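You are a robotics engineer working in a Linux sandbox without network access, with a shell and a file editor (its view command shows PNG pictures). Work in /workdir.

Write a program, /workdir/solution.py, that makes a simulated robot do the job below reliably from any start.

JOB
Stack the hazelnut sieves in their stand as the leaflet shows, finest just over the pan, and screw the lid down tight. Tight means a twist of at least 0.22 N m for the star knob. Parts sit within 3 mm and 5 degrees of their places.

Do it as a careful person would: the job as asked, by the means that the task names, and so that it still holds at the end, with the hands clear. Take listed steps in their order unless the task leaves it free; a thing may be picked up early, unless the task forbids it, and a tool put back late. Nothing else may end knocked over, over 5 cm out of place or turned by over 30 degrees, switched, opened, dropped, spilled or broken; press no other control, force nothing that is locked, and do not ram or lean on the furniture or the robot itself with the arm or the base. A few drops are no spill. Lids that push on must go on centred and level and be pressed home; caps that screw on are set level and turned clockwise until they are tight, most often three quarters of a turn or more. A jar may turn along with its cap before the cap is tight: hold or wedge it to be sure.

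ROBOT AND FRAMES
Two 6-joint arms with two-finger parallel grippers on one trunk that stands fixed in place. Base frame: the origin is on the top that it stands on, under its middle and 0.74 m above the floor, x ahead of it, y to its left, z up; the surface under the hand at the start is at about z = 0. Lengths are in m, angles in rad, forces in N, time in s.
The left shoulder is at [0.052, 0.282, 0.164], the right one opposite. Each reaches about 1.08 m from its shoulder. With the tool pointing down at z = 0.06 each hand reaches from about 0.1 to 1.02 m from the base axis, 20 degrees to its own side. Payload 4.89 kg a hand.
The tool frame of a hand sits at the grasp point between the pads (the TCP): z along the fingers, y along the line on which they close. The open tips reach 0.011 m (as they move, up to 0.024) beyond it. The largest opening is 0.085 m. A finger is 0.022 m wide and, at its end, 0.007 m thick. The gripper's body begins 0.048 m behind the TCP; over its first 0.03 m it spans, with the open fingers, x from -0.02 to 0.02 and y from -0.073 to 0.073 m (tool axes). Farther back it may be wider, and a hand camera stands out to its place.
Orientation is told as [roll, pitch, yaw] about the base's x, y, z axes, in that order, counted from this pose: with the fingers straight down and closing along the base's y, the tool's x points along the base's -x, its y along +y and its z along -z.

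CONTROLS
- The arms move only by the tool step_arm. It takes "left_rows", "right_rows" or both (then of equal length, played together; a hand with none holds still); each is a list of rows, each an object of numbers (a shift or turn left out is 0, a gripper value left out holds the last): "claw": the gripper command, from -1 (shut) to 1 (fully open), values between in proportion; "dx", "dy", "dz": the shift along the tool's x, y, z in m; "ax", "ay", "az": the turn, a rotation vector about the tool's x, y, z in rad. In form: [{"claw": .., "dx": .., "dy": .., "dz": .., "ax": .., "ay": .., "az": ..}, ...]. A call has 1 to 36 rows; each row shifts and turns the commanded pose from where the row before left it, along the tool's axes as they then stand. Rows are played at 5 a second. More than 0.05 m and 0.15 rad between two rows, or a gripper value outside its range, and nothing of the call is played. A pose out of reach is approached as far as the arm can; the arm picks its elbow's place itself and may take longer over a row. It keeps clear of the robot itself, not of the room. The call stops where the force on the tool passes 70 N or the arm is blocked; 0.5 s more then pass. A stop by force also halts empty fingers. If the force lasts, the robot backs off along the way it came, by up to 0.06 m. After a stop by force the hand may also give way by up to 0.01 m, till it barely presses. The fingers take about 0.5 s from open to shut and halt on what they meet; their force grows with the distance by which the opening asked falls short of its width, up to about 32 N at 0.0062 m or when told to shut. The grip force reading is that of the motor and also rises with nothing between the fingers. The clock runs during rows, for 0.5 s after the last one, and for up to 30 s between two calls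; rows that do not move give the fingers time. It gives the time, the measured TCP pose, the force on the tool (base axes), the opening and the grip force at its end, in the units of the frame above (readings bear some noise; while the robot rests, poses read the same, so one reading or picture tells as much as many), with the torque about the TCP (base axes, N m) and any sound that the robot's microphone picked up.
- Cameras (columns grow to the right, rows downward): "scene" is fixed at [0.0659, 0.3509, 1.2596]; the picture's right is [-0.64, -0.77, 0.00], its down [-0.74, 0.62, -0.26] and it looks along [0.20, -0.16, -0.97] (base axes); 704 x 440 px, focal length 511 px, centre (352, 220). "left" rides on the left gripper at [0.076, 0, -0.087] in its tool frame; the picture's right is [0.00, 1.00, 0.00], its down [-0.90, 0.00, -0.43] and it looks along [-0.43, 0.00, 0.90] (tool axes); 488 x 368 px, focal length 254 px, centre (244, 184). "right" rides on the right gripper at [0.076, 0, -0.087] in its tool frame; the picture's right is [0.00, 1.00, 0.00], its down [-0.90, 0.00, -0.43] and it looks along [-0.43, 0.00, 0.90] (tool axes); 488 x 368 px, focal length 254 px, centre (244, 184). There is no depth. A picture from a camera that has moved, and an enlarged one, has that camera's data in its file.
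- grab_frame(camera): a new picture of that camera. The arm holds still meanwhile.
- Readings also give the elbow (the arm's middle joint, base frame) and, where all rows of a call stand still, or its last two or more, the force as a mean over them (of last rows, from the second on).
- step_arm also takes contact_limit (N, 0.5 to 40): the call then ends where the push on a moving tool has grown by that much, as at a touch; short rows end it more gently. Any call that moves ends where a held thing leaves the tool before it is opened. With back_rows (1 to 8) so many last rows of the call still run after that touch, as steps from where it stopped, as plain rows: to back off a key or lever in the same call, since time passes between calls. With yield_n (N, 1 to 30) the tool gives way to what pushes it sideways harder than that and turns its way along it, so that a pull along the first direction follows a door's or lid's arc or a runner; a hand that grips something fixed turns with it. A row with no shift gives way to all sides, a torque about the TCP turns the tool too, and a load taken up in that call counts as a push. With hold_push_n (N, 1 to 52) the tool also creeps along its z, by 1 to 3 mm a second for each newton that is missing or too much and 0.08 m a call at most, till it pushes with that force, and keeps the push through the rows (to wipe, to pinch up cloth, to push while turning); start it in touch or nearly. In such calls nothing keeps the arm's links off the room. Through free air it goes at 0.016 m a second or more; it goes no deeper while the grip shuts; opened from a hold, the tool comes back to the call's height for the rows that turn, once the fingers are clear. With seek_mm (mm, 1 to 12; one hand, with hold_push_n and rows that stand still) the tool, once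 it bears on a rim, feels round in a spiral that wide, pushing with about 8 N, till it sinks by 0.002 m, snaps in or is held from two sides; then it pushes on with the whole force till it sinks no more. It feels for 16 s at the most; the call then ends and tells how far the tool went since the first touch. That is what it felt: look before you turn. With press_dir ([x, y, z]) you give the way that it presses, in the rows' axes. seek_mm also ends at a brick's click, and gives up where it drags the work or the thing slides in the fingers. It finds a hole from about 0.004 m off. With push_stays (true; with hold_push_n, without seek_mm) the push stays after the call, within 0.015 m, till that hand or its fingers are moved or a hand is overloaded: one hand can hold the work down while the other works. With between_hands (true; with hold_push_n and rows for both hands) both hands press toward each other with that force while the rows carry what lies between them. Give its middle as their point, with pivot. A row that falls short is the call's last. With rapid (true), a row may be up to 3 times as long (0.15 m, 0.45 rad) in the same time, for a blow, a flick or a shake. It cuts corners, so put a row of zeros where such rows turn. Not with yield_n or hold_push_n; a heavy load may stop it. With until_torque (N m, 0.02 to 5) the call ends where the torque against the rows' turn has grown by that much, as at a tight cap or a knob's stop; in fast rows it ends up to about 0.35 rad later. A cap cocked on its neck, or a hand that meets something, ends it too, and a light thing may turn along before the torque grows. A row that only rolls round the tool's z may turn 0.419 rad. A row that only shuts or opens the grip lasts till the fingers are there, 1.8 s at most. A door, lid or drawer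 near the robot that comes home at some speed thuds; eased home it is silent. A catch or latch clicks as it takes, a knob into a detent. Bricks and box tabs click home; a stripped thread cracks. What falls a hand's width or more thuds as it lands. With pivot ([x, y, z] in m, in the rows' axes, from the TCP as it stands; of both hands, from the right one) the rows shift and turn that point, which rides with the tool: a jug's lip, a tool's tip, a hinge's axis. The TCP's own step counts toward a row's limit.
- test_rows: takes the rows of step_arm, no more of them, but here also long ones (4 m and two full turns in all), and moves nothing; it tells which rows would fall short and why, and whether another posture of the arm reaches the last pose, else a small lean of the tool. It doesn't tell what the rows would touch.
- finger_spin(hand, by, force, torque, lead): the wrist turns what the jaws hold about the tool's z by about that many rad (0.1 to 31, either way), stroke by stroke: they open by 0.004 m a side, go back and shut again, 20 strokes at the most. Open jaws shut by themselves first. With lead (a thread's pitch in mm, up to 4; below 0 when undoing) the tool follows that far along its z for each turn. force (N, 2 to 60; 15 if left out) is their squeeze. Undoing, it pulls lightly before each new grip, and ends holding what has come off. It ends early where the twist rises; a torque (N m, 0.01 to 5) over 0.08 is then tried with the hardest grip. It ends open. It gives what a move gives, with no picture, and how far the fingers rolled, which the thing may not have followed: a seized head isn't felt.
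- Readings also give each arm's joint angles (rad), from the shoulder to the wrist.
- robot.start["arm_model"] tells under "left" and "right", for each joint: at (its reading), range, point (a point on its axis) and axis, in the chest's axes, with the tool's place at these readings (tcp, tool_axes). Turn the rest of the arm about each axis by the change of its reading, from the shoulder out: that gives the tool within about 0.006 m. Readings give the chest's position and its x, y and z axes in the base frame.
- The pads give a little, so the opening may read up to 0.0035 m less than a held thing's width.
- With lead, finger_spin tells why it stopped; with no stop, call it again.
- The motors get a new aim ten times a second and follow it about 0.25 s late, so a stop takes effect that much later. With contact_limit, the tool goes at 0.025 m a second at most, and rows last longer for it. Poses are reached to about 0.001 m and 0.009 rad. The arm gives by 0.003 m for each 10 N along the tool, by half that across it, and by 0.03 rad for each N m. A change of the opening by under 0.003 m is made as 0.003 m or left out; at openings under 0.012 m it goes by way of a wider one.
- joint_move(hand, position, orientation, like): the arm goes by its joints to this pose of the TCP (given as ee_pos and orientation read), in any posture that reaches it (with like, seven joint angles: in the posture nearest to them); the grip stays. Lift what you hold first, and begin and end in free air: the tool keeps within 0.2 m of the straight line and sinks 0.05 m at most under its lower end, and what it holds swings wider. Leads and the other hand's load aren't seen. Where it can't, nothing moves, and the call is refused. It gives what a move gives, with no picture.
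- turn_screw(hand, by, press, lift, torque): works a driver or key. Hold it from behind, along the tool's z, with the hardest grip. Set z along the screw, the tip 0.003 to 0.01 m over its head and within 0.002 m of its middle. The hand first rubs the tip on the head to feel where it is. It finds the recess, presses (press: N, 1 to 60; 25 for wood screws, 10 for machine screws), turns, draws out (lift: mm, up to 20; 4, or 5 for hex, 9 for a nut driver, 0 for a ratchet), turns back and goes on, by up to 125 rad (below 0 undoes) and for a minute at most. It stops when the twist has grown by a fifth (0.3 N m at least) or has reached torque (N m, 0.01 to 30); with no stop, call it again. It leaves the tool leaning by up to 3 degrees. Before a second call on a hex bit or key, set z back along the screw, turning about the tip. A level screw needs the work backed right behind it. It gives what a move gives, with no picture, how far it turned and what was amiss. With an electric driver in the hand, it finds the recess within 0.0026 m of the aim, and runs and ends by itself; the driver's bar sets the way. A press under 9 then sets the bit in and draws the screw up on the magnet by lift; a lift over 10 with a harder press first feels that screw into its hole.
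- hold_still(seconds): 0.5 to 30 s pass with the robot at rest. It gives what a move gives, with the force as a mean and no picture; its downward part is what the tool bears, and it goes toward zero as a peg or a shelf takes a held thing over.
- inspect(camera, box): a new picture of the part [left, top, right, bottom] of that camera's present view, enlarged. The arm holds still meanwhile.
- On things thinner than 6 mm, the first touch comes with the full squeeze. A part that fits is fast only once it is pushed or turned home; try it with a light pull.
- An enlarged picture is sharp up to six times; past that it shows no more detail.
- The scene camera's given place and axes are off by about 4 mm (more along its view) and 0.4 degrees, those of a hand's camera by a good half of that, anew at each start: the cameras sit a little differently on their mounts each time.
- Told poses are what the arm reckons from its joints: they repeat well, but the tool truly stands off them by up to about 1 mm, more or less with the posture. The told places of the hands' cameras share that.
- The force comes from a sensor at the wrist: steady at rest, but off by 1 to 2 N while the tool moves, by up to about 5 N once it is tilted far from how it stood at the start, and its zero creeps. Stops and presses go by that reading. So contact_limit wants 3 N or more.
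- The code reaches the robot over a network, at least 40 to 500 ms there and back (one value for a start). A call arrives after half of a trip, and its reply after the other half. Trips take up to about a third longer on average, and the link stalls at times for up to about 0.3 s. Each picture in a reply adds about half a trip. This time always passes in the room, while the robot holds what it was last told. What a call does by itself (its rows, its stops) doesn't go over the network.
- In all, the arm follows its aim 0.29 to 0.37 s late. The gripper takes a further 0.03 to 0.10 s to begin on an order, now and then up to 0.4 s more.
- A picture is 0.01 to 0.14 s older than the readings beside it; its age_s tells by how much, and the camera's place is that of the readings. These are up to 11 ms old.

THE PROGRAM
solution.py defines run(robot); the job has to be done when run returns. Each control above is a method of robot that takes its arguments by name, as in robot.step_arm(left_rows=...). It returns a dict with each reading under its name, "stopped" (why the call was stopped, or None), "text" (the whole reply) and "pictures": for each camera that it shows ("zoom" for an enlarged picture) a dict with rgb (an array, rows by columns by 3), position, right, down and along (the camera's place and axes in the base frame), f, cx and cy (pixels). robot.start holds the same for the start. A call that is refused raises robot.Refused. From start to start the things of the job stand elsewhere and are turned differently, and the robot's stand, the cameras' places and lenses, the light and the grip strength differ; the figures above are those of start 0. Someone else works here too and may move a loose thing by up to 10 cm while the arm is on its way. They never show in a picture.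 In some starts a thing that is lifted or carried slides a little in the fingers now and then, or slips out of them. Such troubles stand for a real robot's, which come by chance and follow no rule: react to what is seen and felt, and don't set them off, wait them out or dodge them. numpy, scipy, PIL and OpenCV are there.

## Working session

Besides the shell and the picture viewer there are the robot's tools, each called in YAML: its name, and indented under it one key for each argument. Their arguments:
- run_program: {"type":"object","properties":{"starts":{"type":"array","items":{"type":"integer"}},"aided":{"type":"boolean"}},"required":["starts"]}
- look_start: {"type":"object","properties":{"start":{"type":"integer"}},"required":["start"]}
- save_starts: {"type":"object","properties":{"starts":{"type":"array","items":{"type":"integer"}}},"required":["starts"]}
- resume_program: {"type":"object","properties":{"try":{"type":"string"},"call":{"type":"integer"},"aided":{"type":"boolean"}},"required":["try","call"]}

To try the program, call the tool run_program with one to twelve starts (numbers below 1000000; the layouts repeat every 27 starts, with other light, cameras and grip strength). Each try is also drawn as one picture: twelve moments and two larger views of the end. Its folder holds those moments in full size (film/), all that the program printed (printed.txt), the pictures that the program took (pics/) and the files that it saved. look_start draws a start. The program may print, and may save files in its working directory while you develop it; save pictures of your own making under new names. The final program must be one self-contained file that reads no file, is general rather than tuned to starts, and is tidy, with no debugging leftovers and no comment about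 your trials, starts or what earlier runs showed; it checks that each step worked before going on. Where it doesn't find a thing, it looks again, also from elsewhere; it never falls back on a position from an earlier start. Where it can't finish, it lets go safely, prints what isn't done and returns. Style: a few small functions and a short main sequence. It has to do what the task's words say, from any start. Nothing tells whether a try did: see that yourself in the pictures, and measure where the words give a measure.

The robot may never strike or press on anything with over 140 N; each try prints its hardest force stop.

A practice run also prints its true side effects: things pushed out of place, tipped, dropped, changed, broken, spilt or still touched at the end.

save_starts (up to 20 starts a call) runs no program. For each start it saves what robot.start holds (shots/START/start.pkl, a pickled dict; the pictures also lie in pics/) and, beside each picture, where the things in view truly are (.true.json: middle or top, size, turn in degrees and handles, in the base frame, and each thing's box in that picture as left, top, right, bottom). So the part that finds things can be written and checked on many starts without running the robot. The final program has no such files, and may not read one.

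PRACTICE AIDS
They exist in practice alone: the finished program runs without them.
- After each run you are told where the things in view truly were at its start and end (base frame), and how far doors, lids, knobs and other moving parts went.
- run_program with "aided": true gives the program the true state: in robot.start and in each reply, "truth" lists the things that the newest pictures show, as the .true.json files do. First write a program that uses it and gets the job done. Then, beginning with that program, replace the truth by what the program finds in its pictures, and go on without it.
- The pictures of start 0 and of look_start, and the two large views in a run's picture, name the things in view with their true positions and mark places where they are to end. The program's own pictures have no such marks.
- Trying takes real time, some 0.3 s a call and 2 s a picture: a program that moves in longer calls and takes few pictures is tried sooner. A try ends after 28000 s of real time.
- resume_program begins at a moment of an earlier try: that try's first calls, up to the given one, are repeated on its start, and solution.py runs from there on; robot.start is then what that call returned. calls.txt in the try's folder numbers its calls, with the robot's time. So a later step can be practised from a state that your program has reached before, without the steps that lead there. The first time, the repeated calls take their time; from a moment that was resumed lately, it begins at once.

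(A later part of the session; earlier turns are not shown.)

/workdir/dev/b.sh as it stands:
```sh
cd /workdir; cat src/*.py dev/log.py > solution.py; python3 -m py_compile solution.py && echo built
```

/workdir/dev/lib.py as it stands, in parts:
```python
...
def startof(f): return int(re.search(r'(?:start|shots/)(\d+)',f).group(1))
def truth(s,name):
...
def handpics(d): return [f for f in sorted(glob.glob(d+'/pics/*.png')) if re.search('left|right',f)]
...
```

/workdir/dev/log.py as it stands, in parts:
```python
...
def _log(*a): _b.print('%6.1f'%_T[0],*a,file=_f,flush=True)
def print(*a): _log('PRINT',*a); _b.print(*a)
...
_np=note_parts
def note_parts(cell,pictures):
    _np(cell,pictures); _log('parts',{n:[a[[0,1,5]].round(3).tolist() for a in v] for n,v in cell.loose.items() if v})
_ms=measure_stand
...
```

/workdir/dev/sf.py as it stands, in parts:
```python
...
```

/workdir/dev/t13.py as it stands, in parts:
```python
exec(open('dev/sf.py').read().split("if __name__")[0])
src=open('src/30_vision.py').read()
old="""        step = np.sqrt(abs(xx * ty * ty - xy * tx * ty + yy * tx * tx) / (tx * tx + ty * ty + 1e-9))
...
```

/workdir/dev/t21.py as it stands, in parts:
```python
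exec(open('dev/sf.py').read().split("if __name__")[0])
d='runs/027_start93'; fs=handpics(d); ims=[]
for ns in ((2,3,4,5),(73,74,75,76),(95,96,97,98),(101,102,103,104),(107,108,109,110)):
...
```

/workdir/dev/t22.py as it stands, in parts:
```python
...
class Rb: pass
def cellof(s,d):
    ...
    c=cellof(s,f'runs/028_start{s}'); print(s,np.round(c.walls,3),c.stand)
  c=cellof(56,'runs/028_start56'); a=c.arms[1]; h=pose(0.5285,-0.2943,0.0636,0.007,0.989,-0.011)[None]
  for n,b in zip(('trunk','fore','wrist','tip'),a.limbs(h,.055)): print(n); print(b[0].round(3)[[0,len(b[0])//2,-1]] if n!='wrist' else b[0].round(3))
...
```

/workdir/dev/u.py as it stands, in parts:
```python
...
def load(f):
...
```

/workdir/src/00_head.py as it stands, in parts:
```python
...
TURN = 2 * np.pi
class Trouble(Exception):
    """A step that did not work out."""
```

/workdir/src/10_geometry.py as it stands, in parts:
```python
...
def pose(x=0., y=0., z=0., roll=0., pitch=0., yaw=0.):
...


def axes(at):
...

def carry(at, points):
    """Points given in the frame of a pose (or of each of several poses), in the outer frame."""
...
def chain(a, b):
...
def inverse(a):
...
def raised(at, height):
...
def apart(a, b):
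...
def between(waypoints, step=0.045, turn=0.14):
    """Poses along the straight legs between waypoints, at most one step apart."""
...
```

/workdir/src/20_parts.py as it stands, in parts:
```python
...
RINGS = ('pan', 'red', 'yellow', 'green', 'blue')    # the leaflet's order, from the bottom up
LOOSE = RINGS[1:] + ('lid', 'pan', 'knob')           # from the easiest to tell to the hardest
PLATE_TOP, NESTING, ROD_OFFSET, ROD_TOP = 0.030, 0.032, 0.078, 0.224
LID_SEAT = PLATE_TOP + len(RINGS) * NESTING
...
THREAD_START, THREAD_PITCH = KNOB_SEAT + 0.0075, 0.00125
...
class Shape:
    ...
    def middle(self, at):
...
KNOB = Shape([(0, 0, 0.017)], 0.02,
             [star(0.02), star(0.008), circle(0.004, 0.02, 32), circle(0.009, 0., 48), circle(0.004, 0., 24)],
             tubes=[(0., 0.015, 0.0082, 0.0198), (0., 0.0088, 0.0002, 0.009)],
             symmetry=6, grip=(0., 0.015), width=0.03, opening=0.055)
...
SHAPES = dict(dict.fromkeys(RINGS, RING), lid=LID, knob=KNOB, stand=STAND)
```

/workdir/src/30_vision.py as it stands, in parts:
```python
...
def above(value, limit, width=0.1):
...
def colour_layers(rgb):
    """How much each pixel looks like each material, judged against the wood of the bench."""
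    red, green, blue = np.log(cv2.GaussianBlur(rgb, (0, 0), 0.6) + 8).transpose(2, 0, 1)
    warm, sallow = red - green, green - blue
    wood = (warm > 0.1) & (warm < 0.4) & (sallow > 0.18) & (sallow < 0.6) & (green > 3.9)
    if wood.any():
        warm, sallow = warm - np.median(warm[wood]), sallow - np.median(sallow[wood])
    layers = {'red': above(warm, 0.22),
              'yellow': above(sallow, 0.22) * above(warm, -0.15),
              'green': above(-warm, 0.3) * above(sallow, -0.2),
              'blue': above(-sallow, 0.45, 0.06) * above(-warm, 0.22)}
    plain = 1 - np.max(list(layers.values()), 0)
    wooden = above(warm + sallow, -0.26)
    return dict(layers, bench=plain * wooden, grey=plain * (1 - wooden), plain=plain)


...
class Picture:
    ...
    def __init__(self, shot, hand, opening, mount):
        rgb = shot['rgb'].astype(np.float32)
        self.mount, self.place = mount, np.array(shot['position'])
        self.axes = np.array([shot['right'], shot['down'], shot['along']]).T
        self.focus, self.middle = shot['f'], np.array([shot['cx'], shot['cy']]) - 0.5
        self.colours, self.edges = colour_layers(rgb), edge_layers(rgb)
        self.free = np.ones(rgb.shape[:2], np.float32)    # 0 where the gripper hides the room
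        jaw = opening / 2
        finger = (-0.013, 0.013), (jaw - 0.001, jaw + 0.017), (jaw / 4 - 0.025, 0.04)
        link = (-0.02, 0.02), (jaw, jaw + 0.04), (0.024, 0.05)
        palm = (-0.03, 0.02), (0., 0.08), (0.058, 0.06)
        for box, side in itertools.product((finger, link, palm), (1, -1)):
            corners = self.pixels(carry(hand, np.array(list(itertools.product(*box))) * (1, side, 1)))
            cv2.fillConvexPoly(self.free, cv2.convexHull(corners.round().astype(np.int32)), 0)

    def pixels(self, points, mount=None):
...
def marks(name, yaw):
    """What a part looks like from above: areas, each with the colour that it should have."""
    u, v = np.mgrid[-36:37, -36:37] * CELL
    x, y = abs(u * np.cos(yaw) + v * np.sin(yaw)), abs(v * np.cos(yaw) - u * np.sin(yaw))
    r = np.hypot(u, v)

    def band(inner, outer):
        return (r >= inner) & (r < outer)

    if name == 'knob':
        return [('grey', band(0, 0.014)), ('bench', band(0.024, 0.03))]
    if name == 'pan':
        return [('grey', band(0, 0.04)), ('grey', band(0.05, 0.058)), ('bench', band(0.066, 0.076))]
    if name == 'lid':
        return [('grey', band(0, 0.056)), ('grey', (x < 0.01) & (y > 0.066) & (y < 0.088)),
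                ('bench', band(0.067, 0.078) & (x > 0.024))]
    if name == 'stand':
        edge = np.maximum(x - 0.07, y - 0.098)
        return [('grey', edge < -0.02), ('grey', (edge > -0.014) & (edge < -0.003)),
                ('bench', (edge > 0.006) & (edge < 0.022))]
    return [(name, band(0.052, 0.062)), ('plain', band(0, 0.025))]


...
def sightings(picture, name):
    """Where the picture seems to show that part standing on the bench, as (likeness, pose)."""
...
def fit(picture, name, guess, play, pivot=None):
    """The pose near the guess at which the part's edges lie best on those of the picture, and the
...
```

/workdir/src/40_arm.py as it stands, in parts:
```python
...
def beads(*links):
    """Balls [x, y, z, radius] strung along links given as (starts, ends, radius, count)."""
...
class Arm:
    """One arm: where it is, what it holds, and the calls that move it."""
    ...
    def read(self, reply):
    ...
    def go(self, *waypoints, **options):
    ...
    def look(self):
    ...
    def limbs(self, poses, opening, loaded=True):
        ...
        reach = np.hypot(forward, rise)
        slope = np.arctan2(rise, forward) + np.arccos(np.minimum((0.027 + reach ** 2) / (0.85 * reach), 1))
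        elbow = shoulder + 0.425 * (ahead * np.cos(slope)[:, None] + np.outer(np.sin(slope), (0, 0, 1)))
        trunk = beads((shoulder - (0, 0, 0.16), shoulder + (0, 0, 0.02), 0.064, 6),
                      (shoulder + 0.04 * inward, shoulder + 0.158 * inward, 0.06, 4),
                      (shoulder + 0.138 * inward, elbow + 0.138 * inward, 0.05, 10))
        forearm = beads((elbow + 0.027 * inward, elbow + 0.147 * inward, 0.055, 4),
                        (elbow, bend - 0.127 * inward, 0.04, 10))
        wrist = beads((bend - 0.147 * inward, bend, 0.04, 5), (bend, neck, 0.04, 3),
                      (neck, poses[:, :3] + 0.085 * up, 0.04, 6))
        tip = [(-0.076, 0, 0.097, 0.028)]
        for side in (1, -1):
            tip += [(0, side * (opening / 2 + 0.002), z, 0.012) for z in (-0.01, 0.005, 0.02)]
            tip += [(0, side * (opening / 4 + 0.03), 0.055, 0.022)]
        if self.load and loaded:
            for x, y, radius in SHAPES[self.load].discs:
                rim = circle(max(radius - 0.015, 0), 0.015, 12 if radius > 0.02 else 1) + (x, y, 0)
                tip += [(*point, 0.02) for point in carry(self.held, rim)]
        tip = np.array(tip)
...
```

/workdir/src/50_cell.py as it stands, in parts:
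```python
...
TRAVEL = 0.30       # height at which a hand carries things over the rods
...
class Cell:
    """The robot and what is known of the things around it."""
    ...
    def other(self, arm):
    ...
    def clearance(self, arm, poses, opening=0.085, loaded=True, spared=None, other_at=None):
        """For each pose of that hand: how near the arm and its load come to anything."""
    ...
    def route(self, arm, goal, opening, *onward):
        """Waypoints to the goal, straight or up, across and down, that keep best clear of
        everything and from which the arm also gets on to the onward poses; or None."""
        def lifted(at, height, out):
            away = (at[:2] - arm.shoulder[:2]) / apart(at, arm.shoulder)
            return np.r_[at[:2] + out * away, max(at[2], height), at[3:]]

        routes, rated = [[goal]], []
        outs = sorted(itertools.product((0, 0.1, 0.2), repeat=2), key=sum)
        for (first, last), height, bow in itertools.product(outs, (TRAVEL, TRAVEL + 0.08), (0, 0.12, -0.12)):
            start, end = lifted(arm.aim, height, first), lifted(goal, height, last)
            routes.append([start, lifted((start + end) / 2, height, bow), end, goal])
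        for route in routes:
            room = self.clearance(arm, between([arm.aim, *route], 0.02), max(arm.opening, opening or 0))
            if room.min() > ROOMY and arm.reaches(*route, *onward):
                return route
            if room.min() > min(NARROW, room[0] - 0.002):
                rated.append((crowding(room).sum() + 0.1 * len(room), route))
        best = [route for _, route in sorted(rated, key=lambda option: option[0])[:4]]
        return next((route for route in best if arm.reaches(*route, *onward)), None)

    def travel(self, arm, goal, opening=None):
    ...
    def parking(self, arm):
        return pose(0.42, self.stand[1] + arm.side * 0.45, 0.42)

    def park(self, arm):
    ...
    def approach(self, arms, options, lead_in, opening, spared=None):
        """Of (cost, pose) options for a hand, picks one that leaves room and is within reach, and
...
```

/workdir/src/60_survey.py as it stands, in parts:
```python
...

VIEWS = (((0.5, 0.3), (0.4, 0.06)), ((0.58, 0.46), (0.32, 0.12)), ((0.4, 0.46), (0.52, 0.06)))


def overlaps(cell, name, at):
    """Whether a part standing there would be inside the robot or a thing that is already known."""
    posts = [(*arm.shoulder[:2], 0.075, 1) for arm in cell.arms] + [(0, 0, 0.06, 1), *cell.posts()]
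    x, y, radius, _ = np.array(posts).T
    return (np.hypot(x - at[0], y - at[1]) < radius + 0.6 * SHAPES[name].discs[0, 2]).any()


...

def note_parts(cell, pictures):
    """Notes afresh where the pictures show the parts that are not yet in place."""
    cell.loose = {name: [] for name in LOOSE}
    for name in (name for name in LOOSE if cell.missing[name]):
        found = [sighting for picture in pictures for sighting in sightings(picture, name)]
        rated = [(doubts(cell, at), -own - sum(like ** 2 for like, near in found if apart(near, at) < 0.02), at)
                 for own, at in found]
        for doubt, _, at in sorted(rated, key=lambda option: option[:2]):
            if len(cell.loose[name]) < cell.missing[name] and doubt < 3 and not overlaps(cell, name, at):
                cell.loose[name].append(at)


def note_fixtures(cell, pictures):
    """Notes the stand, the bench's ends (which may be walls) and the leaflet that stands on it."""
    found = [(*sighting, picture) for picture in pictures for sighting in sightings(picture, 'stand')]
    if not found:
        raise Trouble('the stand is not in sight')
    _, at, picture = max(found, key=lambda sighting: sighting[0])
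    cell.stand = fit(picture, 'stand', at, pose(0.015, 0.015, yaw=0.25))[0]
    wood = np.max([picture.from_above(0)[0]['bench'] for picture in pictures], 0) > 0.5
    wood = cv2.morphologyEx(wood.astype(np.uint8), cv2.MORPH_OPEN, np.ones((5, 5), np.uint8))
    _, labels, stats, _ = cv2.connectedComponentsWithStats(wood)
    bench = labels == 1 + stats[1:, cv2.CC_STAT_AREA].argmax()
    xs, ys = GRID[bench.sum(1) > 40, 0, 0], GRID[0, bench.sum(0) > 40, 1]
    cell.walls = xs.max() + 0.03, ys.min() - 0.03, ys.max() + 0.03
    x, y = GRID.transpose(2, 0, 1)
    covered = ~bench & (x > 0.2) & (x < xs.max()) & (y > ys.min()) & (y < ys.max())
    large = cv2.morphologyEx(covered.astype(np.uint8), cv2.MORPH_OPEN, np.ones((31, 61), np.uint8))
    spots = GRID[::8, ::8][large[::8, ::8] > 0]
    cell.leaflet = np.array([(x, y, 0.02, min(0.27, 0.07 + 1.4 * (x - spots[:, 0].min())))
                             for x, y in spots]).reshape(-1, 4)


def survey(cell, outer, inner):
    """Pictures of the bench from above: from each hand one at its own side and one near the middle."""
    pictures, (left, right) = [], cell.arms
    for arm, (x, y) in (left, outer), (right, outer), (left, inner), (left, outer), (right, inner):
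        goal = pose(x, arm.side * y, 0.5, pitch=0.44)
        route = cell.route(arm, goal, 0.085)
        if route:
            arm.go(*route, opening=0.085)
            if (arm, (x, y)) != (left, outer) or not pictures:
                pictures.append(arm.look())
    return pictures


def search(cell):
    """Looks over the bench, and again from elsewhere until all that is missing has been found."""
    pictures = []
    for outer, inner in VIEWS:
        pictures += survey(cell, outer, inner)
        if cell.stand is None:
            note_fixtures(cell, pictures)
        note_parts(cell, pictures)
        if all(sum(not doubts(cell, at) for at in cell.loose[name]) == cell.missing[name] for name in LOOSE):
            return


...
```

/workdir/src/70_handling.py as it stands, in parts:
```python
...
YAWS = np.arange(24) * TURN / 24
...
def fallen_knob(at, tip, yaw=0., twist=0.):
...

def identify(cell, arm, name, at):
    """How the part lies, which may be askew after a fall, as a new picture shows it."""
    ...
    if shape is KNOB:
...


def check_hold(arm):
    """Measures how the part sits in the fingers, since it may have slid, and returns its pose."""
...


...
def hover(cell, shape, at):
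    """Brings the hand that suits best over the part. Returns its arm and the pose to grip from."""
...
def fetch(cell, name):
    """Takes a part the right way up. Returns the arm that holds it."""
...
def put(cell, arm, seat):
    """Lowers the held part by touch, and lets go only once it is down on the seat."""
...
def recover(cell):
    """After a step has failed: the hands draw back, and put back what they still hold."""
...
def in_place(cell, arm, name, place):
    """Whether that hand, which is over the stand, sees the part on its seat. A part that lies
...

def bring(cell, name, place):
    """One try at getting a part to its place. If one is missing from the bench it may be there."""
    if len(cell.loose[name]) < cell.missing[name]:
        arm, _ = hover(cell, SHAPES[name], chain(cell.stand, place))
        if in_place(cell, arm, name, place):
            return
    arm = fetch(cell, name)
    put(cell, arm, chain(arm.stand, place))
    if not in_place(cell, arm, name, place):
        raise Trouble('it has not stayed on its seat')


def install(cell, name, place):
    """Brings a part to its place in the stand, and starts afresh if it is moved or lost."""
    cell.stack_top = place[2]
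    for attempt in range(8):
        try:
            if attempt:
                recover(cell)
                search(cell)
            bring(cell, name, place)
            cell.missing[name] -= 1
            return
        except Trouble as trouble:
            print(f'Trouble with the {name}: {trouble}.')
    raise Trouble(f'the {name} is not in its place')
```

View /workdir/dev/o.png

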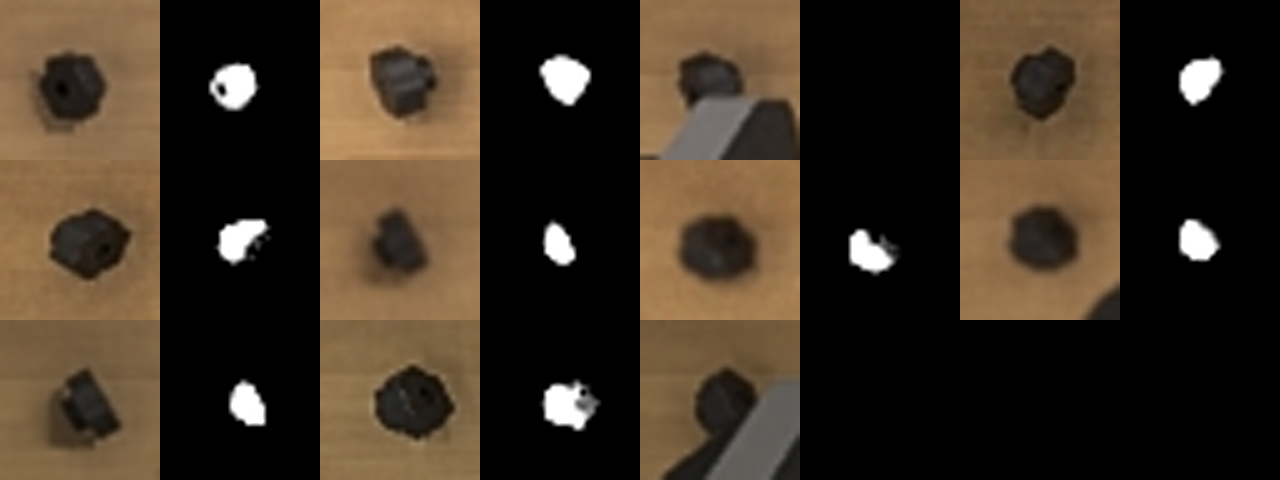

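```bash
cd /workdir; cat > dev/ed.py <<'E'
def sub(p,*pairs):
    s=open(p).read()
    for a,b in pairs:
        assert s.count(a)==1,(p,a,s.count(a))
        s=s.replace(a,b)
    open(p,'w').write(s)
def cut(p,a,b,new):
    s=open(p).read(); i=s.index(a); j=s.index(b,i) if b else len(s)
    open(p,'w').write(s[:i]+new+s[j:])
E
python3 - <<'E'
exec(open('dev/ed.py').read())
sub('src/30_vision.py',
('''    return dict(layers, bench=plain * wooden, grey=plain * (1 - wooden), plain=plain)
''','''    shade = np.log(cv2.medianBlur(rgb[..., 1].astype(np.uint8), 51) + 8.) - green
    dark = plain * np.maximum(above(shade, 0.45), (1 - wooden) * above(shade, -0.1)).astype(np.float32)
    return dict(layers, bench=plain * wooden, grey=plain * (1 - wooden), plain=plain, dark=dark)
'''),
("[('grey', band(0, 0.014)), ('bench', band(0.024, 0.03))]","[('dark', band(0, 0.013)), ('bench', band(0.024, 0.03))]"),
('''            corners = self.pixels(carry(hand, np.array(list(itertools.product(*box))) * (1, side, 1)))
            cv2.fillConvexPoly(self.free, cv2.convexHull(corners.round().astype(np.int32)), 0)
''','''            self.hide(hand, box[0], side * np.array(box[1]), box[2])

    def hide(self, frame, *box):
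        """Leaves out what lies behind a box, given by its spans along the frame's axes."""
        corners = self.pixels(carry(frame, list(itertools.product(*box))))
        cv2.fillConvexPoly(self.free, cv2.convexHull(corners.round().astype(np.int32)), 0)
'''),
("# 0 where the gripper hides the room","# 0 where something hides the room"))
sub('src/40_arm.py',
('''        wrist = beads((bend - 0.147 * inward, bend, 0.04, 5), (bend, neck, 0.04, 3),
                      (neck, poses[:, :3] + 0.085 * up, 0.04, 6))
''','''        wrist = beads((bend - 0.147 * inward, bend, 0.04, 5), (1.3 * bend - 0.3 * neck, neck, 0.04, 4),
                      (neck + 0.035 * up, poses[:, :3] + 0.085 * up, 0.04, 7))
'''))
sub('src/60_survey.py',("xs.max() + 0.03, ys.min() - 0.03, ys.max() + 0.03","xs.max() + 0.005, ys.min() - 0.005, ys.max() + 0.005"))
cut('src/60_survey.py','def survey(','def search(','''def survey(cell, outer, inner):
    """Pictures of the bench from above: from each hand one at its own side and one near the middle."""
    def visit(arm, x, y):
        route = cell.route(arm, pose(x, arm.side * y, 0.5, pitch=0.44), 0.085)
        if route:
            arm.go(*route, opening=0.085)

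    pictures = []
    for spot in (outer, inner):
        for arm in cell.arms:
            visit(arm, *spot)
            pictures.append(arm.look())
            if spot is inner:
                visit(arm, *outer)
            if not cell.missing['lid']:
                pictures[-1].hide(cell.stand, (-0.018, 0.018), (-0.097, 0.097), (LID_SEAT, ROD_TOP + 0.01))
    return pictures


''')
cut('src/70_handling.py','def identify(','def check_hold(','''def stances(shape, at):
    """Ways in which a part may lie near that pose, as (pose, play, handicap), the likeliest first."""
    spin = 3.4 / shape.symmetry if shape.symmetry else 0
    yield at, pose(0.03, 0.03, yaw=spin), 0
    yield at, pose(0.06, 0.06, yaw=spin), 0
    if shape is KNOB:
        yield fallen_knob(at, np.pi), pose(0.03, 0.03, yaw=spin), 0
        for angles in itertools.product((0.77, np.pi / 2), YAWS[::2], (0, TURN / 12)):
            yield fallen_knob(at, *angles), pose(0.012, 0.012, 0.002, 0.15, 0.15, 0.3), 0.1
    else:
        yield raised(at, 0.01), pose(0.025, 0.025, 0.012, 0.35, 0.35, spin / 4), 0.15


def identify(cell, arm, name, at):
    """How the part lies, which may be askew after a fall, as a new picture shows it."""
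    picture, best, best_share = arm.look(), None, 0.4
    for guess, play, handicap in stances(SHAPES[name], at):
        found, share = fit(picture, name, guess, play)
        if share - handicap > best_share:
            best, best_share = found, share - handicap
        if best_share > 0.78:
            break
    if best is None:
        cell.doubted.append(at)
        raise Trouble('it is not where it was')
    return best


''')
E
cat > dev/t23.py <<'E'
exec(open('dev/t22.py').read())
END={'028_start56':[(.463,-.322),(.26,-.519)],'028_start57':[(.347,-.491),(.166,-.53)],'028_start83':[(.468,-.395),(.26,-.519)],'028_start67':[(.473,-.34),(.055,-.223)],'027_start93':[(.042,-.211)],
'026_start55':[(.152,-.453),(.177,.022)],'026_start61':[(.531,-.213),(.407,-.261)],'026_start62':[(.348,-.388),(.445,-.362)]}
def report(tag,c,ps,ks):
    found=[s for P in ps for s in sightings(P,'knob')]
    vote=lambda at:sum(l**2 for l,n in found if apart(n,at)<.02)
    t=[(round(float(vote(k)),2),round(float(max([l for l,n in found if apart(n,k)<.02]+[0])),2)) for k in ks]
    f=sorted([(round(float(vote(a)),2),round(float(l),2),a[:2].round(2).tolist()) for l,a in found if min(apart(a,k) for k in ks)>.025 and not overlaps(c,'knob',a)],reverse=True)[:2]
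    print(tag,'true',t,'false',f)
for r,ks in END.items():
    d='runs/'+r; s=startof(d); c=cellof(s,d); fs=handpics(d); fs=fs[-4:] if r in('028_start56',) or r[:3]=='026' else fs[-7:-3] if r[:3]=='028' else fs[101:105]
    ps=[pic(f) for f in fs]
    if r[:3]!='026':
        c.stack_top=.2
        for P in ps: P.hide(c.stand, (-0.018, 0.018), (-0.097, 0.097), (LID_SEAT, ROD_TOP + 0.01))
    else:
        note_parts(c,ps); c.loose['knob']=[]
    report(r,c,ps,ks)
for d in sorted(glob.glob('runs/01[89]_*')+glob.glob('runs/02[0137]_*')):
    s=startof(d)
    try: c=cellof(s,d)
    except Exception as e: print(d,e); continue
    ps=[pic(f) for f in handpics(d)[2:6]]; note_parts(c,ps); ks=c.loose['knob']; c.loose['knob']=[]
    tr=[t.get('middle',t.get('centre')) for t in truth(s,'knob')]
    report(d[5:]+' %s'%[round(min(apart(k,t) for k in ks)*1000) for t in tr],c,ps,ks)
E
python3 dev/t23.py 2>&1 | cut -c1-200
```

```text
028_start56 true [(1.96, 1.0), (2.5, 1.0)] false [(1.32, 0.69, [0.41, -0.07]), (0.7, 0.84, [0.24, 0.63])]
028_start57 true [(2.75, 1.0), (2.0, 1.0)] false [(1.55, 0.78, [0.27, 0.53]), (1.41, 0.66, [0.28, 0.54])]
028_start83 true [(2.45, 1.0), (2.0, 1.0)] false [(0.91, 0.69, [0.42, -0.07]), (0.72, 0.85, [0.24, 0.63])]
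028_start67 true [(1.95, 1.0), (3.71, 1.0)] false [(0.54, 0.73, [0.26, 0.7]), (0.54, 0.73, [0.25, 0.67])]
027_start93 true [(3.35, 0.98)] false [(0.57, 0.76, [0.01, 0.57]), (0.57, 0.75, [0.26, 0.75])]
026_start55 true [(2.8, 0.99), (3.97, 1.0)] false [(1.59, 0.63, [0.31, -0.14]), (1.24, 0.65, [0.34, 0.21])]
026_start61 true [(2.73, 0.97), (3.91, 1.0)] false [(1.07, 0.6, [0.12, -0.35]), (0.83, 0.91, [0.27, 0.63])]
026_start62 true [(2.97, 1.0), (2.05, 0.98)] false [(0.95, 0.72, [0.2, -0.11]), (0.9, 0.73, [0.18, -0.13])]
018_start27 [1, 3] true [(2.0, 1.0), (2.0, 1.0)] false [(1.41, 0.69, [0.26, 0.25]), (1.28, 0.68, [0.25, 0.23])]
018_start28 [2, 1] true [(2.97, 1.0), (2.0, 1.0)] false [(0.99, 0.79, [0.26, 0.65]), (0.99, 0.61, [0.27, 0.65])]
018_start29 [14, 392] true [(2.99, 1.0), (1.59, 0.64)] false [(1.19, 0.62, [0.2, 0.1]), (1.19, 0.62, [0.2, 0.1])]
018_start30 [3, 4] true [(2.0, 1.0), (1.0, 1.0)] false [(0.94, 0.74, [0.24, 0.54]), (0.94, 0.62, [0.24, 0.53])]
018_start31 [2, 3] true [(3.8, 1.0), (3.44, 1.0)] false [(0.74, 0.86, [0.36, 0.84]), (0.72, 0.85, [0.4, 0.84])]
018_start32 [1, 1] true [(3.97, 1.0), (2.99, 1.0)] false [(1.15, 0.81, [0.62, 0.79]), (1.15, 0.69, [0.63, 0.77])]
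018_start33 [4, 5] true [(2.47, 1.0), (1.98, 1.0)] false [(0.79, 0.89, [0.26, 0.7]), (0.78, 0.65, [0.49, -0.35])]
018_start34 [1, 2] true [(3.74, 1.0), (3.0, 1.0)] false [(1.21, 0.65, [0.25, -0.04]), (0.7, 0.84, [0.26, 0.63])]
018_start35 [6, 4] true [(2.95, 1.0), (1.99, 1.0)] false [(0.88, 0.94, [0.26, 0.65]), (0.71, 0.85, [0.25, 0.62])]
018_start36 [2, 2] true [(2.59, 1.0), (1.98, 1.0)] false [(0.68, 0.82, [0.26, 0.7]), (0.61, 0.78, [0.56, 0.69])]
018_start37 [2, 5] true [(3.0, 1.0), (1.99, 1.0)] false [(1.17, 0.61, [0.26, 0.18]), (0.59, 0.77, [0.6, 0.75])]
018_start38 [0, 2] true [(1.99, 1.0), (1.99, 1.0)] false [(0.87, 0.68, [0.27, 0.65]), (0.87, 0.64, [0.28, 0.65])]
019_start39 [417, 4] true [(4.0, 1.0), (1.58, 0.74)] false [(1.58, 0.63, [0.28, 0.18]), (0.97, 0.99, [0.54, -0.32])]
019_start40 [5, 7] true [(3.97, 1.0), (3.82, 1.0)] false [(1.74, 0.73, [0.4, -0.08]), (1.21, 0.67, [0.22, -0.04])]
019_start41 [3, 7] true [(3.97, 1.0), (3.0, 1.0)] false [(0.75, 0.86, [0.24, 0.7]), (0.7, 0.84, [0.24, 0.67])]
019_start43 [16, 4] true [(3.31, 1.0), (2.01, 0.75)] false [(1.33, 0.74, [0.22, 0.59]), (1.24, 0.8, [0.24, 0.59])]
019_start49 [7] true [(3.99, 1.0), (3.97, 1.0)] false [(1.53, 0.65, [0.3, -0.1]), (1.02, 0.78, [0.3, -0.11])]
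019_start53 [0, 1] true [(3.95, 1.0), (2.99, 1.0)] false [(0.7, 0.83, [0.47, 0.84]), (0.66, 0.81, [0.39, 0.84])]
020_start42 [4, 3] true [(3.98, 1.0), (3.66, 1.0)] false [(0.64, 0.8, [0.27, 0.69]), (0.58, 0.76, [0.26, 0.67])]
021_start44 [0, 5] true [(3.99, 1.0), (2.97, 1.0)] false [(0.77, 0.88, [0.26, 0.62]), (0.76, 0.87, [0.26, 0.65])]
021_start45 [4, 4] true [(2.99, 1.0), (2.99, 1.0)] false [(1.29, 0.72, [0.38, -0.22]), (0.98, 0.75, [0.2, -0.11])]
021_start46 [3, 2] true [(3.68, 1.0), (2.97, 1.0)] false [(1.23, 0.64, [0.32, 0.08]), (0.65, 0.8, [0.26, 0.62])]
021_start47 [4, 6] true [(3.72, 1.0), (3.0, 1.0)] false [(1.27, 0.8, [0.5, 0.33]), (1.27, 0.79, [0.5, 0.33])]
021_start48 [3, 1] true [(3.98, 1.0), (3.0, 1.0)] false [(1.41, 0.76, [0.27, -0.11]), (1.13, 0.79, [0.52, 0.33])]
023_start56 [4, 7] true [(3.99, 1.0), (2.0, 1.0)] false [(1.78, 0.74, [0.4, -0.13]), (0.69, 0.83, [0.24, 0.65])]
023_start57 [3, 4] true [(3.0, 1.0), (2.0, 1.0)] false [(1.56, 0.69, [0.28, 0.54]), (1.32, 0.62, [0.45, -0.23])]
023_start58 [4, 4] true [(3.95, 1.0), (2.85, 1.0)] false [(1.02, 0.81, [0.58, -0.12]), (0.96, 0.75, [0.29, -0.1])]
023_start60 [1, 3] true [(3.42, 1.0), (2.99, 1.0)] false [(0.94, 0.76, [0.31, -0.16]), (0.86, 0.7, [0.32, -0.13])]
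023_start63 [2, 6] true [(3.5, 1.0), (3.0, 1.0)] false [(1.61, 0.64, [0.3, 0.13]), (0.66, 0.81, [0.26, 0.7])]
023_start67 [1, 3] true [(4.0, 1.0), (3.68, 1.0)] false [(1.28, 0.8, [0.46, 0.31]), (1.28, 0.79, [0.46, 0.31])]
027_start83 [4, 3] true [(3.94, 1.0), (2.48, 1.0)] false [(0.71, 0.84, [0.24, 0.65]), (0.64, 0.8, [0.23, 0.62])]
027_start84 [6, 8] true [(3.0, 1.0), (1.99, 1.0)] false [(0.96, 0.7, [0.27, 0.55]), (0.96, 0.68, [0.26, 0.55])]
027_start85 [4, 4] true [(4.33, 1.0), (2.98, 1.0)] false [(0.76, 0.87, [0.55, 0.83]), (0.72, 0.85, [0.59, 0.83])]
027_start87 [4, 4] true [(3.44, 1.0), (2.98, 1.0)] false [(0.74, 0.86, [0.27, 0.7]), (0.67, 0.82, [0.26, 0.67])]
027_start90 [6, 2] true [(3.64, 0.99), (2.95, 1.0)] false [(1.4, 0.71, [0.25, -0.19]), (1.4, 0.66, [0.24, -0.19])]
027_start93 [415, 8] true [(4.0, 1.0), (1.51, 0.73)] false [(1.59, 0.64, [0.27, 0.17]), (1.22, 0.66, [0.26, 0.17])]
```

```bash
cd /workdir; python3 - <<'E'
exec(open('dev/ed.py').read())
cut('src/60_survey.py','def overlaps(','def note_fixtures(','''def has_room(cell, name, at):
    """Whether a part could stand there: on the bench, clear of the robot and of what is known."""
    posts = [(*arm.shoulder[:2], 0.075, 1) for arm in cell.arms] + [(0, 0, 0.06, 1), *cell.posts()]
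    x, y, radius, _ = np.array(posts).T
    ahead, right, left = cell.walls
    gaps = np.r_[np.hypot(x - at[0], y - at[1]) - radius, ahead - at[0], at[1] - right, left - at[1]]
    return gaps.min() > 0.6 * SHAPES[name].discs[0, 2]


def note_parts(cell, pictures):
    """Notes afresh where the pictures show the parts that are not yet in place, and returns
    whether all of them are beyond doubt."""
    cell.loose, sure = {name: [] for name in LOOSE}, 0
    for name in (name for name in LOOSE if cell.missing[name]):
        found = [sighting for picture in pictures for sighting in sightings(picture, name)]
        rated = []
        for own, at in found:
            votes = sum(like ** 6 for like, near in found if apart(near, at) < 0.02)
            doubts = sum(apart(spot, at) < 0.02 for spot in cell.doubted)
            rated.append((votes * 0.1 ** doubts, own, at))
        for votes, _, at in sorted(rated, key=lambda option: option[:2], reverse=True):
            if len(cell.loose[name]) < cell.missing[name] and votes > 0.005 and has_room(cell, name, at):
                cell.loose[name].append(at)
                sure += votes > (0.7 if name == 'knob' else 0.05)
    return sure == sum(cell.missing.values())


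''')
sub('src/60_survey.py',('''        note_parts(cell, pictures)
        if all(sum(not doubts(cell, at) for at in cell.loose[name]) == cell.missing[name] for name in LOOSE):
            return
''','''        if note_parts(cell, pictures):
            return
'''))
sub('dev/log.py',("    _np(cell,pictures); _log('parts',{n:[a[[0,1,5]].round(3).tolist() for a in v] for n,v in cell.loose.items() if v})","    r=_np(cell,pictures); _log('parts',r,{n:[a[[0,1,5]].round(3).tolist() for a in v] for n,v in cell.loose.items() if v}); return r"))
E
cat > dev/t24.py <<'E'
exec(open('dev/t22.py').read())
store={}
for d in sorted(glob.glob('runs/01[89]_*')+glob.glob('runs/02[0137]_*')):
    s=startof(d); c=cellof(s,d); ps=[pic(f) for f in handpics(d)[2:6]]; ok=note_parts(c,ps); line=[]
    store[s%27]=(c.stand,c.walls,c.leaflet,c.loose)
    for n in LOOSE:
        found=[x for P in ps for x in sightings(P,n)]; vote=lambda at:sum(l**6 for l,a in found if apart(a,at)<.02)
        tr=[t['middle'] for t in truth(s,n)]
        err=max([min([apart(k,t) for k in c.loose[n]]+[9]) for t in tr]+[0])
        false=max([vote(a) for l,a in found if min([apart(a,k) for k in c.loose[n]]+[9])>.04 and has_room(c,n,a)]+[0])
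        line.append('%s %2.0f %.2f/%.2f'%(n[:3],err*1000,min([vote(k) for k in c.loose[n]]+[9]),false))
    print(d[9:],ok,' | '.join(line),flush=True)
pickle.dump(store,open('dev/cells.pkl','wb'))
E
python3 dev/t24.py 2>&1 | cut -c1-200
```

```text
Traceback (most recent call last):
  File "/workdir/dev/t24.py", line 8, in <module>
    tr=[t['middle'] for t in truth(s,n)]
        ~^^^^^^^^^^
KeyError: 'middle'
```

```bash
cd /workdir; sed -i "s/t\['middle'\]/t['centre']/" dev/t24.py; python3 dev/t24.py 2>&1 | cut -c1-200
```

```text
start27 True red  4 1.09/0.00 | yel  7 0.93/0.00 | gre  6 0.92/0.00 | blu  3 0.14/0.00 | lid  1 1.93/0.00 | pan  2 0.98/0.00 | kno  3 1.99/0.35
start28 True red  5 1.80/0.00 | yel  6 0.52/0.00 | gre  3 0.99/0.00 | blu  5 0.06/0.00 | lid  5 1.51/0.00 | pan  2 1.86/0.00 | kno  2 2.00/0.29
start29 True red 14 1.37/0.00 | yel  9 0.54/0.00 | gre 16 0.67/0.00 | blu  4 0.30/0.00 | lid  3 2.26/0.00 | pan  3 1.88/0.10 | kno 14 1.00/0.46
start30 True red  6 1.03/0.00 | yel  7 0.07/0.00 | gre  3 0.42/0.00 | blu  7 0.55/0.00 | lid  5 1.00/0.00 | pan  1 1.00/0.00 | kno  4 1.00/0.37
start31 True red  2 0.68/0.00 | yel 14 0.60/0.00 | gre  5 0.71/0.00 | blu  5 0.92/0.00 | lid  0 2.63/0.00 | pan  1 3.11/0.00 | kno  3 3.07/0.41
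start32 True red  2 0.91/0.00 | yel 11 0.79/0.00 | gre  7 0.64/0.00 | blu  5 0.57/0.00 | lid  3 1.63/0.00 | pan  3 1.99/0.00 | kno  1 2.96/0.40
start33 True red  7 1.20/0.00 | yel  7 0.99/0.00 | gre  5 0.63/0.00 | blu  4 0.33/0.00 | lid  3 1.52/0.00 | pan  1 1.95/0.00 | kno  5 1.95/0.49
start34 True red  2 1.18/0.00 | yel  9 0.20/0.00 | gre  3 0.47/0.00 | blu  4 0.35/0.00 | lid  7 1.39/0.00 | pan  5 1.96/0.00 | kno  2 3.00/0.35
start35 True red  6 1.63/0.00 | yel 10 0.28/0.00 | gre  3 0.58/0.00 | blu  2 0.31/0.00 | lid  5 3.04/0.00 | pan  2 0.98/0.00 | kno  6 1.98/0.68
start36 True red  4 1.02/0.00 | yel  8 0.15/0.00 | gre  1 0.95/0.00 | blu  4 0.41/0.00 | lid  1 1.67/0.00 | pan  7 1.00/0.00 | kno  2 1.94/0.31
start37 True red  7 0.82/0.00 | yel  1 0.24/0.00 | gre  3 0.84/0.00 | blu  4 0.64/0.00 | lid  4 0.47/0.00 | pan  3 1.95/0.00 | kno  5 1.98/0.21
start38 True red  4 1.54/0.00 | yel 10 0.45/0.00 | gre  3 0.50/0.00 | blu  3 0.57/0.00 | lid  2 3.29/0.00 | pan  1 1.00/0.00 | kno  2 1.97/0.24
start39 True red  9 1.14/0.00 | yel  8 0.64/0.00 | gre  3 0.50/0.00 | blu  3 0.22/0.00 | lid 13 0.58/0.00 | pan  4 2.99/0.00 | kno  4 0.93/0.44
start40 True red  6 0.89/0.00 | yel  8 0.48/0.00 | gre  7 0.82/0.00 | blu 11 0.49/0.00 | lid  4 1.02/0.00 | pan  4 1.16/0.00 | kno  7 3.51/0.35
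start41 True red  2 1.00/0.00 | yel 10 0.85/0.00 | gre  1 0.86/0.00 | blu  3 0.72/0.00 | lid  6 1.87/0.00 | pan  7 1.00/0.00 | kno  7 3.00/0.42
start43 False red  3 0.96/0.00 | yel 14 0.80/0.00 | gre  5 0.50/0.00 | blu 11 0.41/0.00 | lid  8 3.09/0.00 | pan  5 2.97/0.00 | kno 16 0.51/0.48
start49 True red  7 0.76/0.00 | yel  8 0.29/0.00 | gre  9 0.65/0.00 | blu 11 0.32/0.00 | lid  3 0.71/0.00 | pan  4 0.98/0.00 | kno  7 3.90/0.46
start53 True red  4 0.72/0.00 | yel  6 0.19/0.00 | gre  3 0.92/0.00 | blu  5 0.69/0.00 | lid  1 0.72/0.00 | pan  4 1.98/0.00 | kno  1 2.96/0.19
start42 True red  4 0.47/0.00 | yel 16 0.51/0.00 | gre  1 0.88/0.00 | blu  7 0.57/0.00 | lid  4 0.47/0.00 | pan  1 1.32/0.00 | kno  4 3.29/0.27
start44 True red  4 0.61/0.00 | yel 10 0.69/0.00 | gre  3 0.77/0.00 | blu  7 0.30/0.00 | lid  5 0.91/0.00 | pan  6 1.00/0.00 | kno  5 2.91/0.47
start45 True red  1 0.66/0.00 | yel 16 0.50/0.00 | gre  6 0.73/0.00 | blu  8 0.38/0.00 | lid  7 1.41/0.00 | pan  1 3.44/0.00 | kno  4 2.98/0.39
start46 True red  1 1.00/0.00 | yel  7 0.32/0.00 | gre  3 0.48/0.00 | blu  4 0.17/0.00 | lid  3 0.22/0.00 | pan  2 1.00/0.00 | kno  3 2.92/0.27
start47 True red  4 1.13/0.00 | yel 13 0.43/0.00 | gre  6 0.76/0.00 | blu  6 0.18/0.00 | lid  9 0.71/0.00 | pan  2 0.99/0.00 | kno  6 3.00/0.24
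start48 True red  6 1.12/0.00 | yel  9 0.45/0.00 | gre  5 0.81/0.00 | blu  6 0.60/0.00 | lid 33 0.73/0.06 | pan  2 1.00/0.00 | kno  3 3.00/0.37
start56 True red  6 1.00/0.00 | yel  9 1.00/0.00 | gre  4 1.39/0.00 | blu  7 0.53/0.00 | lid  3 1.77/0.00 | pan  4 2.76/0.00 | kno  7 2.00/0.37
start57 True red  7 0.58/0.00 | yel  7 0.30/0.00 | gre  6 0.67/0.00 | blu  7 0.57/0.00 | lid 12 0.61/0.05 | pan  1 1.56/0.00 | kno  4 1.99/0.46
start58 True red  2 1.15/0.00 | yel 13 0.33/0.00 | gre  2 0.83/0.00 | blu  6 0.62/0.00 | lid  4 2.71/0.00 | pan  5 3.18/0.00 | kno  4 2.15/0.37
start60 True red  5 1.00/0.00 | yel  4 0.78/0.00 | gre  5 0.75/0.00 | blu  6 0.53/0.00 | lid  9 1.41/0.00 | pan  1 2.19/0.00 | kno  3 2.97/0.28
start63 True red  2 0.73/0.00 | yel  4 0.39/0.00 | gre  4 1.22/0.00 | blu  2 0.51/0.00 | lid  3 1.12/0.00 | pan  4 1.06/0.00 | kno  6 3.00/0.29
start67 True red  8 1.02/0.00 | yel  8 0.50/0.00 | gre  7 0.97/0.00 | blu  6 0.50/0.00 | lid  0 0.99/0.00 | pan  2 1.20/0.00 | kno  3 3.19/0.24
start83 True red  4 1.01/0.00 | yel 16 0.86/0.00 | gre  2 1.13/0.00 | blu  9 0.28/0.00 | lid  8 1.93/0.00 | pan  4 2.82/0.00 | kno  4 2.11/0.36
start84 True red  6 0.54/0.00 | yel  7 0.20/0.00 | gre  7 0.72/0.00 | blu 10 0.46/0.00 | lid 13 0.89/0.05 | pan  5 1.66/0.00 | kno  8 1.98/0.26
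start85 True red  2 1.00/0.00 | yel 13 0.41/0.00 | gre  2 0.49/0.00 | blu  5 0.61/0.00 | lid  0 2.62/0.00 | pan  5 3.16/0.00 | kno  4 2.93/0.44
start87 True red  5 0.99/0.00 | yel  7 0.61/0.00 | gre  8 0.61/0.00 | blu  0 0.33/0.00 | lid  5 1.28/0.00 | pan  1 2.18/0.00 | kno  4 2.93/0.41
start90 True red  6 0.65/0.00 | yel 16 0.32/0.00 | gre  5 0.85/0.00 | blu  2 0.25/0.00 | lid  6 0.81/0.00 | pan  2 1.00/0.00 | kno  6 2.85/0.31
start93 True red  4 1.07/0.00 | yel  8 0.62/0.00 | gre  3 0.82/0.00 | blu  3 0.33/0.00 | lid 10 0.47/0.00 | pan  1 2.99/0.00 | kno  8 0.91/0.39
```

```bash
cd /workdir; python3 - <<'E'
exec(open('dev/ed.py').read())
sub('src/60_survey.py',(" and votes > 0.005 and has_room"," and has_room"),("(0.7 if name == 'knob'","(0.8 if name == 'knob'"),
('''    """Looks over the bench, and again from elsewhere until all that is missing has been found."""
''','''    """Looks over the bench, and again from elsewhere if need be. Returns whether all that is
    missing from the stand has been found."""
'''),
('''        if note_parts(cell, pictures):
            return
''','''        if note_parts(cell, pictures):
            return True
    return False
'''))
cut('src/70_handling.py','def bring(',None,'''def bring(cell, name, place):
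    arm = fetch(cell, name)
    put(cell, arm, chain(arm.stand, place))
    if not in_place(cell, arm, name, place):
        raise Trouble('it has not stayed on its seat')


def bring_again(cell, name, place):
    """Takes stock after a failed try. What is not on the bench may be in the stand after all."""
    recover(cell)
    if not search(cell):
        arm, _ = hover(cell, SHAPES[name], chain(cell.stand, place))
        if in_place(cell, arm, name, place):
            return
    bring(cell, name, place)


def install(cell, name, place):
    """Brings a part to its place in the stand, and starts afresh if it is moved or lost."""
    cell.stack_top = place[2]
    for attempt in [bring] + 7 * [bring_again]:
        try:
            attempt(cell, name, place)
        except Trouble as trouble:
            print(f'Trouble with the {name}: {trouble}.')
        else:
            cell.missing[name] -= 1
            return
    raise Trouble(f'the {name} is not in its place')


''')
E
cat > dev/t25.py <<'E'
exec(open('dev/t22.py').read()); exec(open('src/80_main.py').read())
import copy
store=pickle.load(open('dev/cells.pkl','rb')); print(sorted(store))
Arm.reaches=lambda s,*w:True
def go(s,*w,opening=None,**k):
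    s.aim=s.pose=w[-1].copy()
    if opening: s.opening=opening
Arm.go=go
_route=Cell.route
def route(c,arm,goal,op,*on):
    r=_route(c,arm,goal,op,*on); c.worst.append(-1 if r is None else c.clearance(arm,between([arm.aim,*r],.02),max(arm.opening,op or 0)).min()); return r
Cell.route=route
for L in (map(int,sys.argv[1:]) if sys.argv[1:] else sorted(store)):
    r=Rb(); r.start=pickle.load(open(f'shots/{L}/start.pkl','rb')); c=Cell(r); c.stand,c.walls,c.leaflet,c.loose=copy.deepcopy(store[L]); out=[]
    def step(tag,f):
        c.worst=[]
        try: x=f() or ''
        except Trouble as e: x='TROUBLE '+str(e)
        w=min(c.worst+[9])
        if w<.015 or 'TROUBLE' in x or 'lean' in x: out.append('%s %s w%.0f'%(tag,x,w*1000))
    for a in c.arms: a.stand=c.stand; a.look=lambda:None
    step('s0',lambda:survey(c,*VIEWS[0]) and None)
    for a in c.arms:
        def ms():
            c.park(c.other(a))
            for v in [pose(-0.02, 0, TRAVEL), pose(-0.0585, 0, 0.13, yaw=np.pi / 2), pose(-0.0585, 0, 0.13, yaw=-np.pi / 2),pose(0.02, 0, TRAVEL, yaw=-a.side * 2.7)]: c.travel(a,chain(c.stand,v),opening=.03)
        step('ms'+a.name,ms)
    for i,n in enumerate(RINGS+('lid','knob','knob')):
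        place=pose(z=PLATE_TOP+i*NESTING) if i<6 else pose(0,ROD_OFFSET*(13-2*i),THREAD_START); c.stack_top=place[2]; sh=SHAPES[n]
        def one():
            at=c.loose[n][0]; a,h=hover(c,sh,at); room=c.clearance(a,h[None],sh.opening,False,at)[0]; c.loose[n].pop(0); a.load=n; a.held=chain(inverse(h),at); seat=chain(c.stand,place)
            try: _,g=c.approach([a],[(0.,chain(seat+pose(yaw=y),inverse(a.held))) for y in (YAWS[::12] if n=='lid' else YAWS)],lambda x:raised(x,ROD_TOP+.04-seat[2]),sh.opening,c.stand)
            finally: a.load=None
            a.aim=a.pose=raised(g,.07); c.missing[n]-=1
            return 'lean %.1f room %.0f'%(h[4],room*1000) if abs(h[4])>.01 or room<.012 else ''
        step(n,one)
        if i==2:
            for k in (1,2): step('s%d'%k,lambda:survey(c,*VIEWS[k]) and None)
    step('park',lambda:[c.park(a) for a in c.arms] and None)
    print(L,np.round(c.walls,2),c.stand[:2].round(2),'; '.join(out),flush=True)
E
time python3 dev/t25.py 2>&1 | cut -c1-330
```

```text
Still running in the background as job /tmp/bash_jobs.1000/5d658d3d6f6a (pid 6360).
```

```bash
J=/tmp/bash_jobs.1000/5d658d3d6f6a; cat $J/rc; cat $J/stdout; cat $J/stderr
```

```text
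0
[0, 1, 2, 3, 4, 5, 6, 7, 8, 9, 10, 11, 12, 13, 14, 15, 16, 17, 18, 19, 20, 21, 22, 26]
0 [ 0.84 -0.58  0.8 ] [0.38 0.07] s1  w-1000; s2  w-1000; blue lean 0.4 room 35 w35; knob lean 0.2 room 21 w35
1 [ 0.84 -0.69  0.7 ] [ 0.38 -0.03] s2  w-1000
2 [ 0.78 -0.69  0.69] [ 0.33 -0.03] s2  w-1000; green lean -0.4 room 23 w35; knob lean 0.4 room 47 w35
3 [ 0.84 -0.78  0.6 ] [ 0.38 -0.13] s0  w-72; yellow lean 0.2 room 40 w35; s1  w-1000; s2  w-1000; knob lean 0.6 room 32 w35; knob lean -0.6 room 37 w28
4 [ 0.84 -0.49  0.84] [0.38 0.17] s0  w6; msleft  w6; s1  w-1000; s2  w-1000; knob  w15
5 [ 0.84 -0.54  0.84] [0.38 0.12] s1  w-1000; s2  w-1000; blue  w-1000
6 [ 0.83 -0.63  0.74] [0.38 0.02] s1  w15; s2  w-1000; knob lean 0.2 room 24 w35; knob lean 0.8 room 24 w35
7 [ 0.83 -0.69  0.7 ] [ 0.38 -0.03] s2  w-1000; green lean 0.2 room 40 w35
8 [ 0.83 -0.68  0.69] [ 0.38 -0.03] s2  w-1000; green  w0
9 [ 0.83 -0.63  0.74] [0.38 0.02] s1  w15; s2  w-1000; knob lean 0.6 room 38 w35
10 [ 0.78 -0.58  0.79] [0.33 0.07] s1  w-1000; s2  w-1000; green  w-15; knob lean 0.2 room 31 w35
11 [ 0.84 -0.69  0.7 ] [ 0.38 -0.03] s2  w-1000; green lean 0.2 room 40 w35
12 [ 0.83 -0.59  0.8 ] [0.38 0.07] yellow lean 0.4 room 29 w35; s1  w-1000; s2  w-1000; knob lean 0.4 room 39 w35
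13 [ 0.78 -0.63  0.74] [0.33 0.02] s2  w-1000; green  w-17; knob lean 0.4 room 24 w35
14 [ 0.78 -0.64  0.74] [0.33 0.02] yellow lean 0.4 room 37 w35; s2  w-1000; knob lean 0.2 room 44 w35
15 [ 0.84 -0.63  0.74] [0.38 0.02] s2  w-1000
16 [ 0.78 -0.74  0.64] [ 0.33 -0.08] s2  w-1000; green lean 0.4 room 26 w40; knob lean 0.0 room 7 w18
17 [ 0.83 -0.68  0.69] [ 0.38 -0.03] s2  w-1000
18 [ 0.78 -0.63  0.74] [0.33 0.02] s2  w-1000; green  w2; blue lean 0.2 room 35 w35; knob lean 0.2 room 55 w35
19 [ 0.84 -0.68  0.69] [ 0.38 -0.03] s2  w-1000; knob lean 0.2 room 32 w35
20 [ 0.84 -0.59  0.79] [0.38 0.07] red  w1; s1  w-1000; s2  w-1000; knob lean 0.6 room 35 w35
21 [ 0.83 -0.59  0.79] [0.38 0.07] yellow lean 0.2 room 35 w35; s1  w-1000; s2  w-1000; knob lean 0.2 room 42 w35
22 [ 0.84 -0.49  0.85] [0.38 0.17] s0  w6; msleft  w6; s1  w-1000; s2  w-1000; blue lean 0.2 room 25 w22; knob lean 0.8 room 46 w22
26 [ 0.84 -0.49  0.85] [0.38 0.17] s0  w-1000; yellow lean 0.2 room 31 w18; s1  w-1000; s2  w-1000; blue  w14; knob lean 0.4 room 33 w24

real	12m19.643s
user	11m44.344s
sys	0m28.594s
```

```bash
cd /workdir; python3 - <<'E'
exec(open('dev/ed.py').read())
sub('src/60_survey.py',
("VIEWS = (((0.5, 0.3), (0.4, 0.06)), ((0.58, 0.46), (0.32, 0.12)), ((0.4, 0.46), (0.52, 0.06)))\n",
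"""# From where each hand looks at its own side and at the middle, as (x, y, outward roll), round by round.
VIEWS = (((0.5, 0.27, 0.12), (0.4, 0.06, 0)),
         ((0.56, 0.3, 0.4), (0.32, 0.12, 0)),
         ((0.38, 0.28, 0.35), (0.52, 0.06, 0)))
"""),
("def visit(arm, x, y):","def visit(arm, x, y, roll):"),
("pose(x, arm.side * y, 0.5, pitch=0.44)","pose(x, arm.side * y, 0.5, arm.side * roll, 0.44)"))
sub('src/50_cell.py',("arm.side * 0.45, 0.42)","arm.side * 0.42, 0.42)"),
('''        routes, rated = [[goal]], []
''','''        opening, routes, rated = max(arm.opening, opening or 0), [[goal]], []
        if self.clearance(arm, goal[None], opening)[0] < 0:
            return None
'''),
("0.02), max(arm.opening, opening or 0))","0.02), opening)"))
E
timeout 500 python3 dev/t25.py 4 26 20 10 13 3 2>&1 | cut -c1-330
```

```text
[0, 1, 2, 3, 4, 5, 6, 7, 8, 9, 10, 11, 12, 13, 14, 15, 16, 17, 18, 19, 20, 21, 22, 26]
4 [ 0.84 -0.49  0.84] [0.38 0.17] s2  w-1000; knob  w15
26 [ 0.84 -0.49  0.85] [0.38 0.17] yellow lean 0.2 room 31 w17; s2  w-1000; blue  w14; knob lean 0.4 room 33 w24
20 [ 0.84 -0.59  0.79] [0.38 0.07] red  w1; s2  w-1000; knob lean 0.6 room 35 w35
10 [ 0.78 -0.58  0.79] [0.33 0.07] s2  w-1000; green  w-15; knob lean 0.2 room 31 w35
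13 [ 0.78 -0.63  0.74] [0.33 0.02] s2  w-1000; green  w-17; knob lean 0.4 room 24 w35
3 [ 0.84 -0.78  0.6 ] [ 0.38 -0.13] s0  w-72; yellow lean 0.2 room 40 w35; s2  w-1000; knob lean 0.6 room 32 w35; knob lean -0.6 room 37 w28
```

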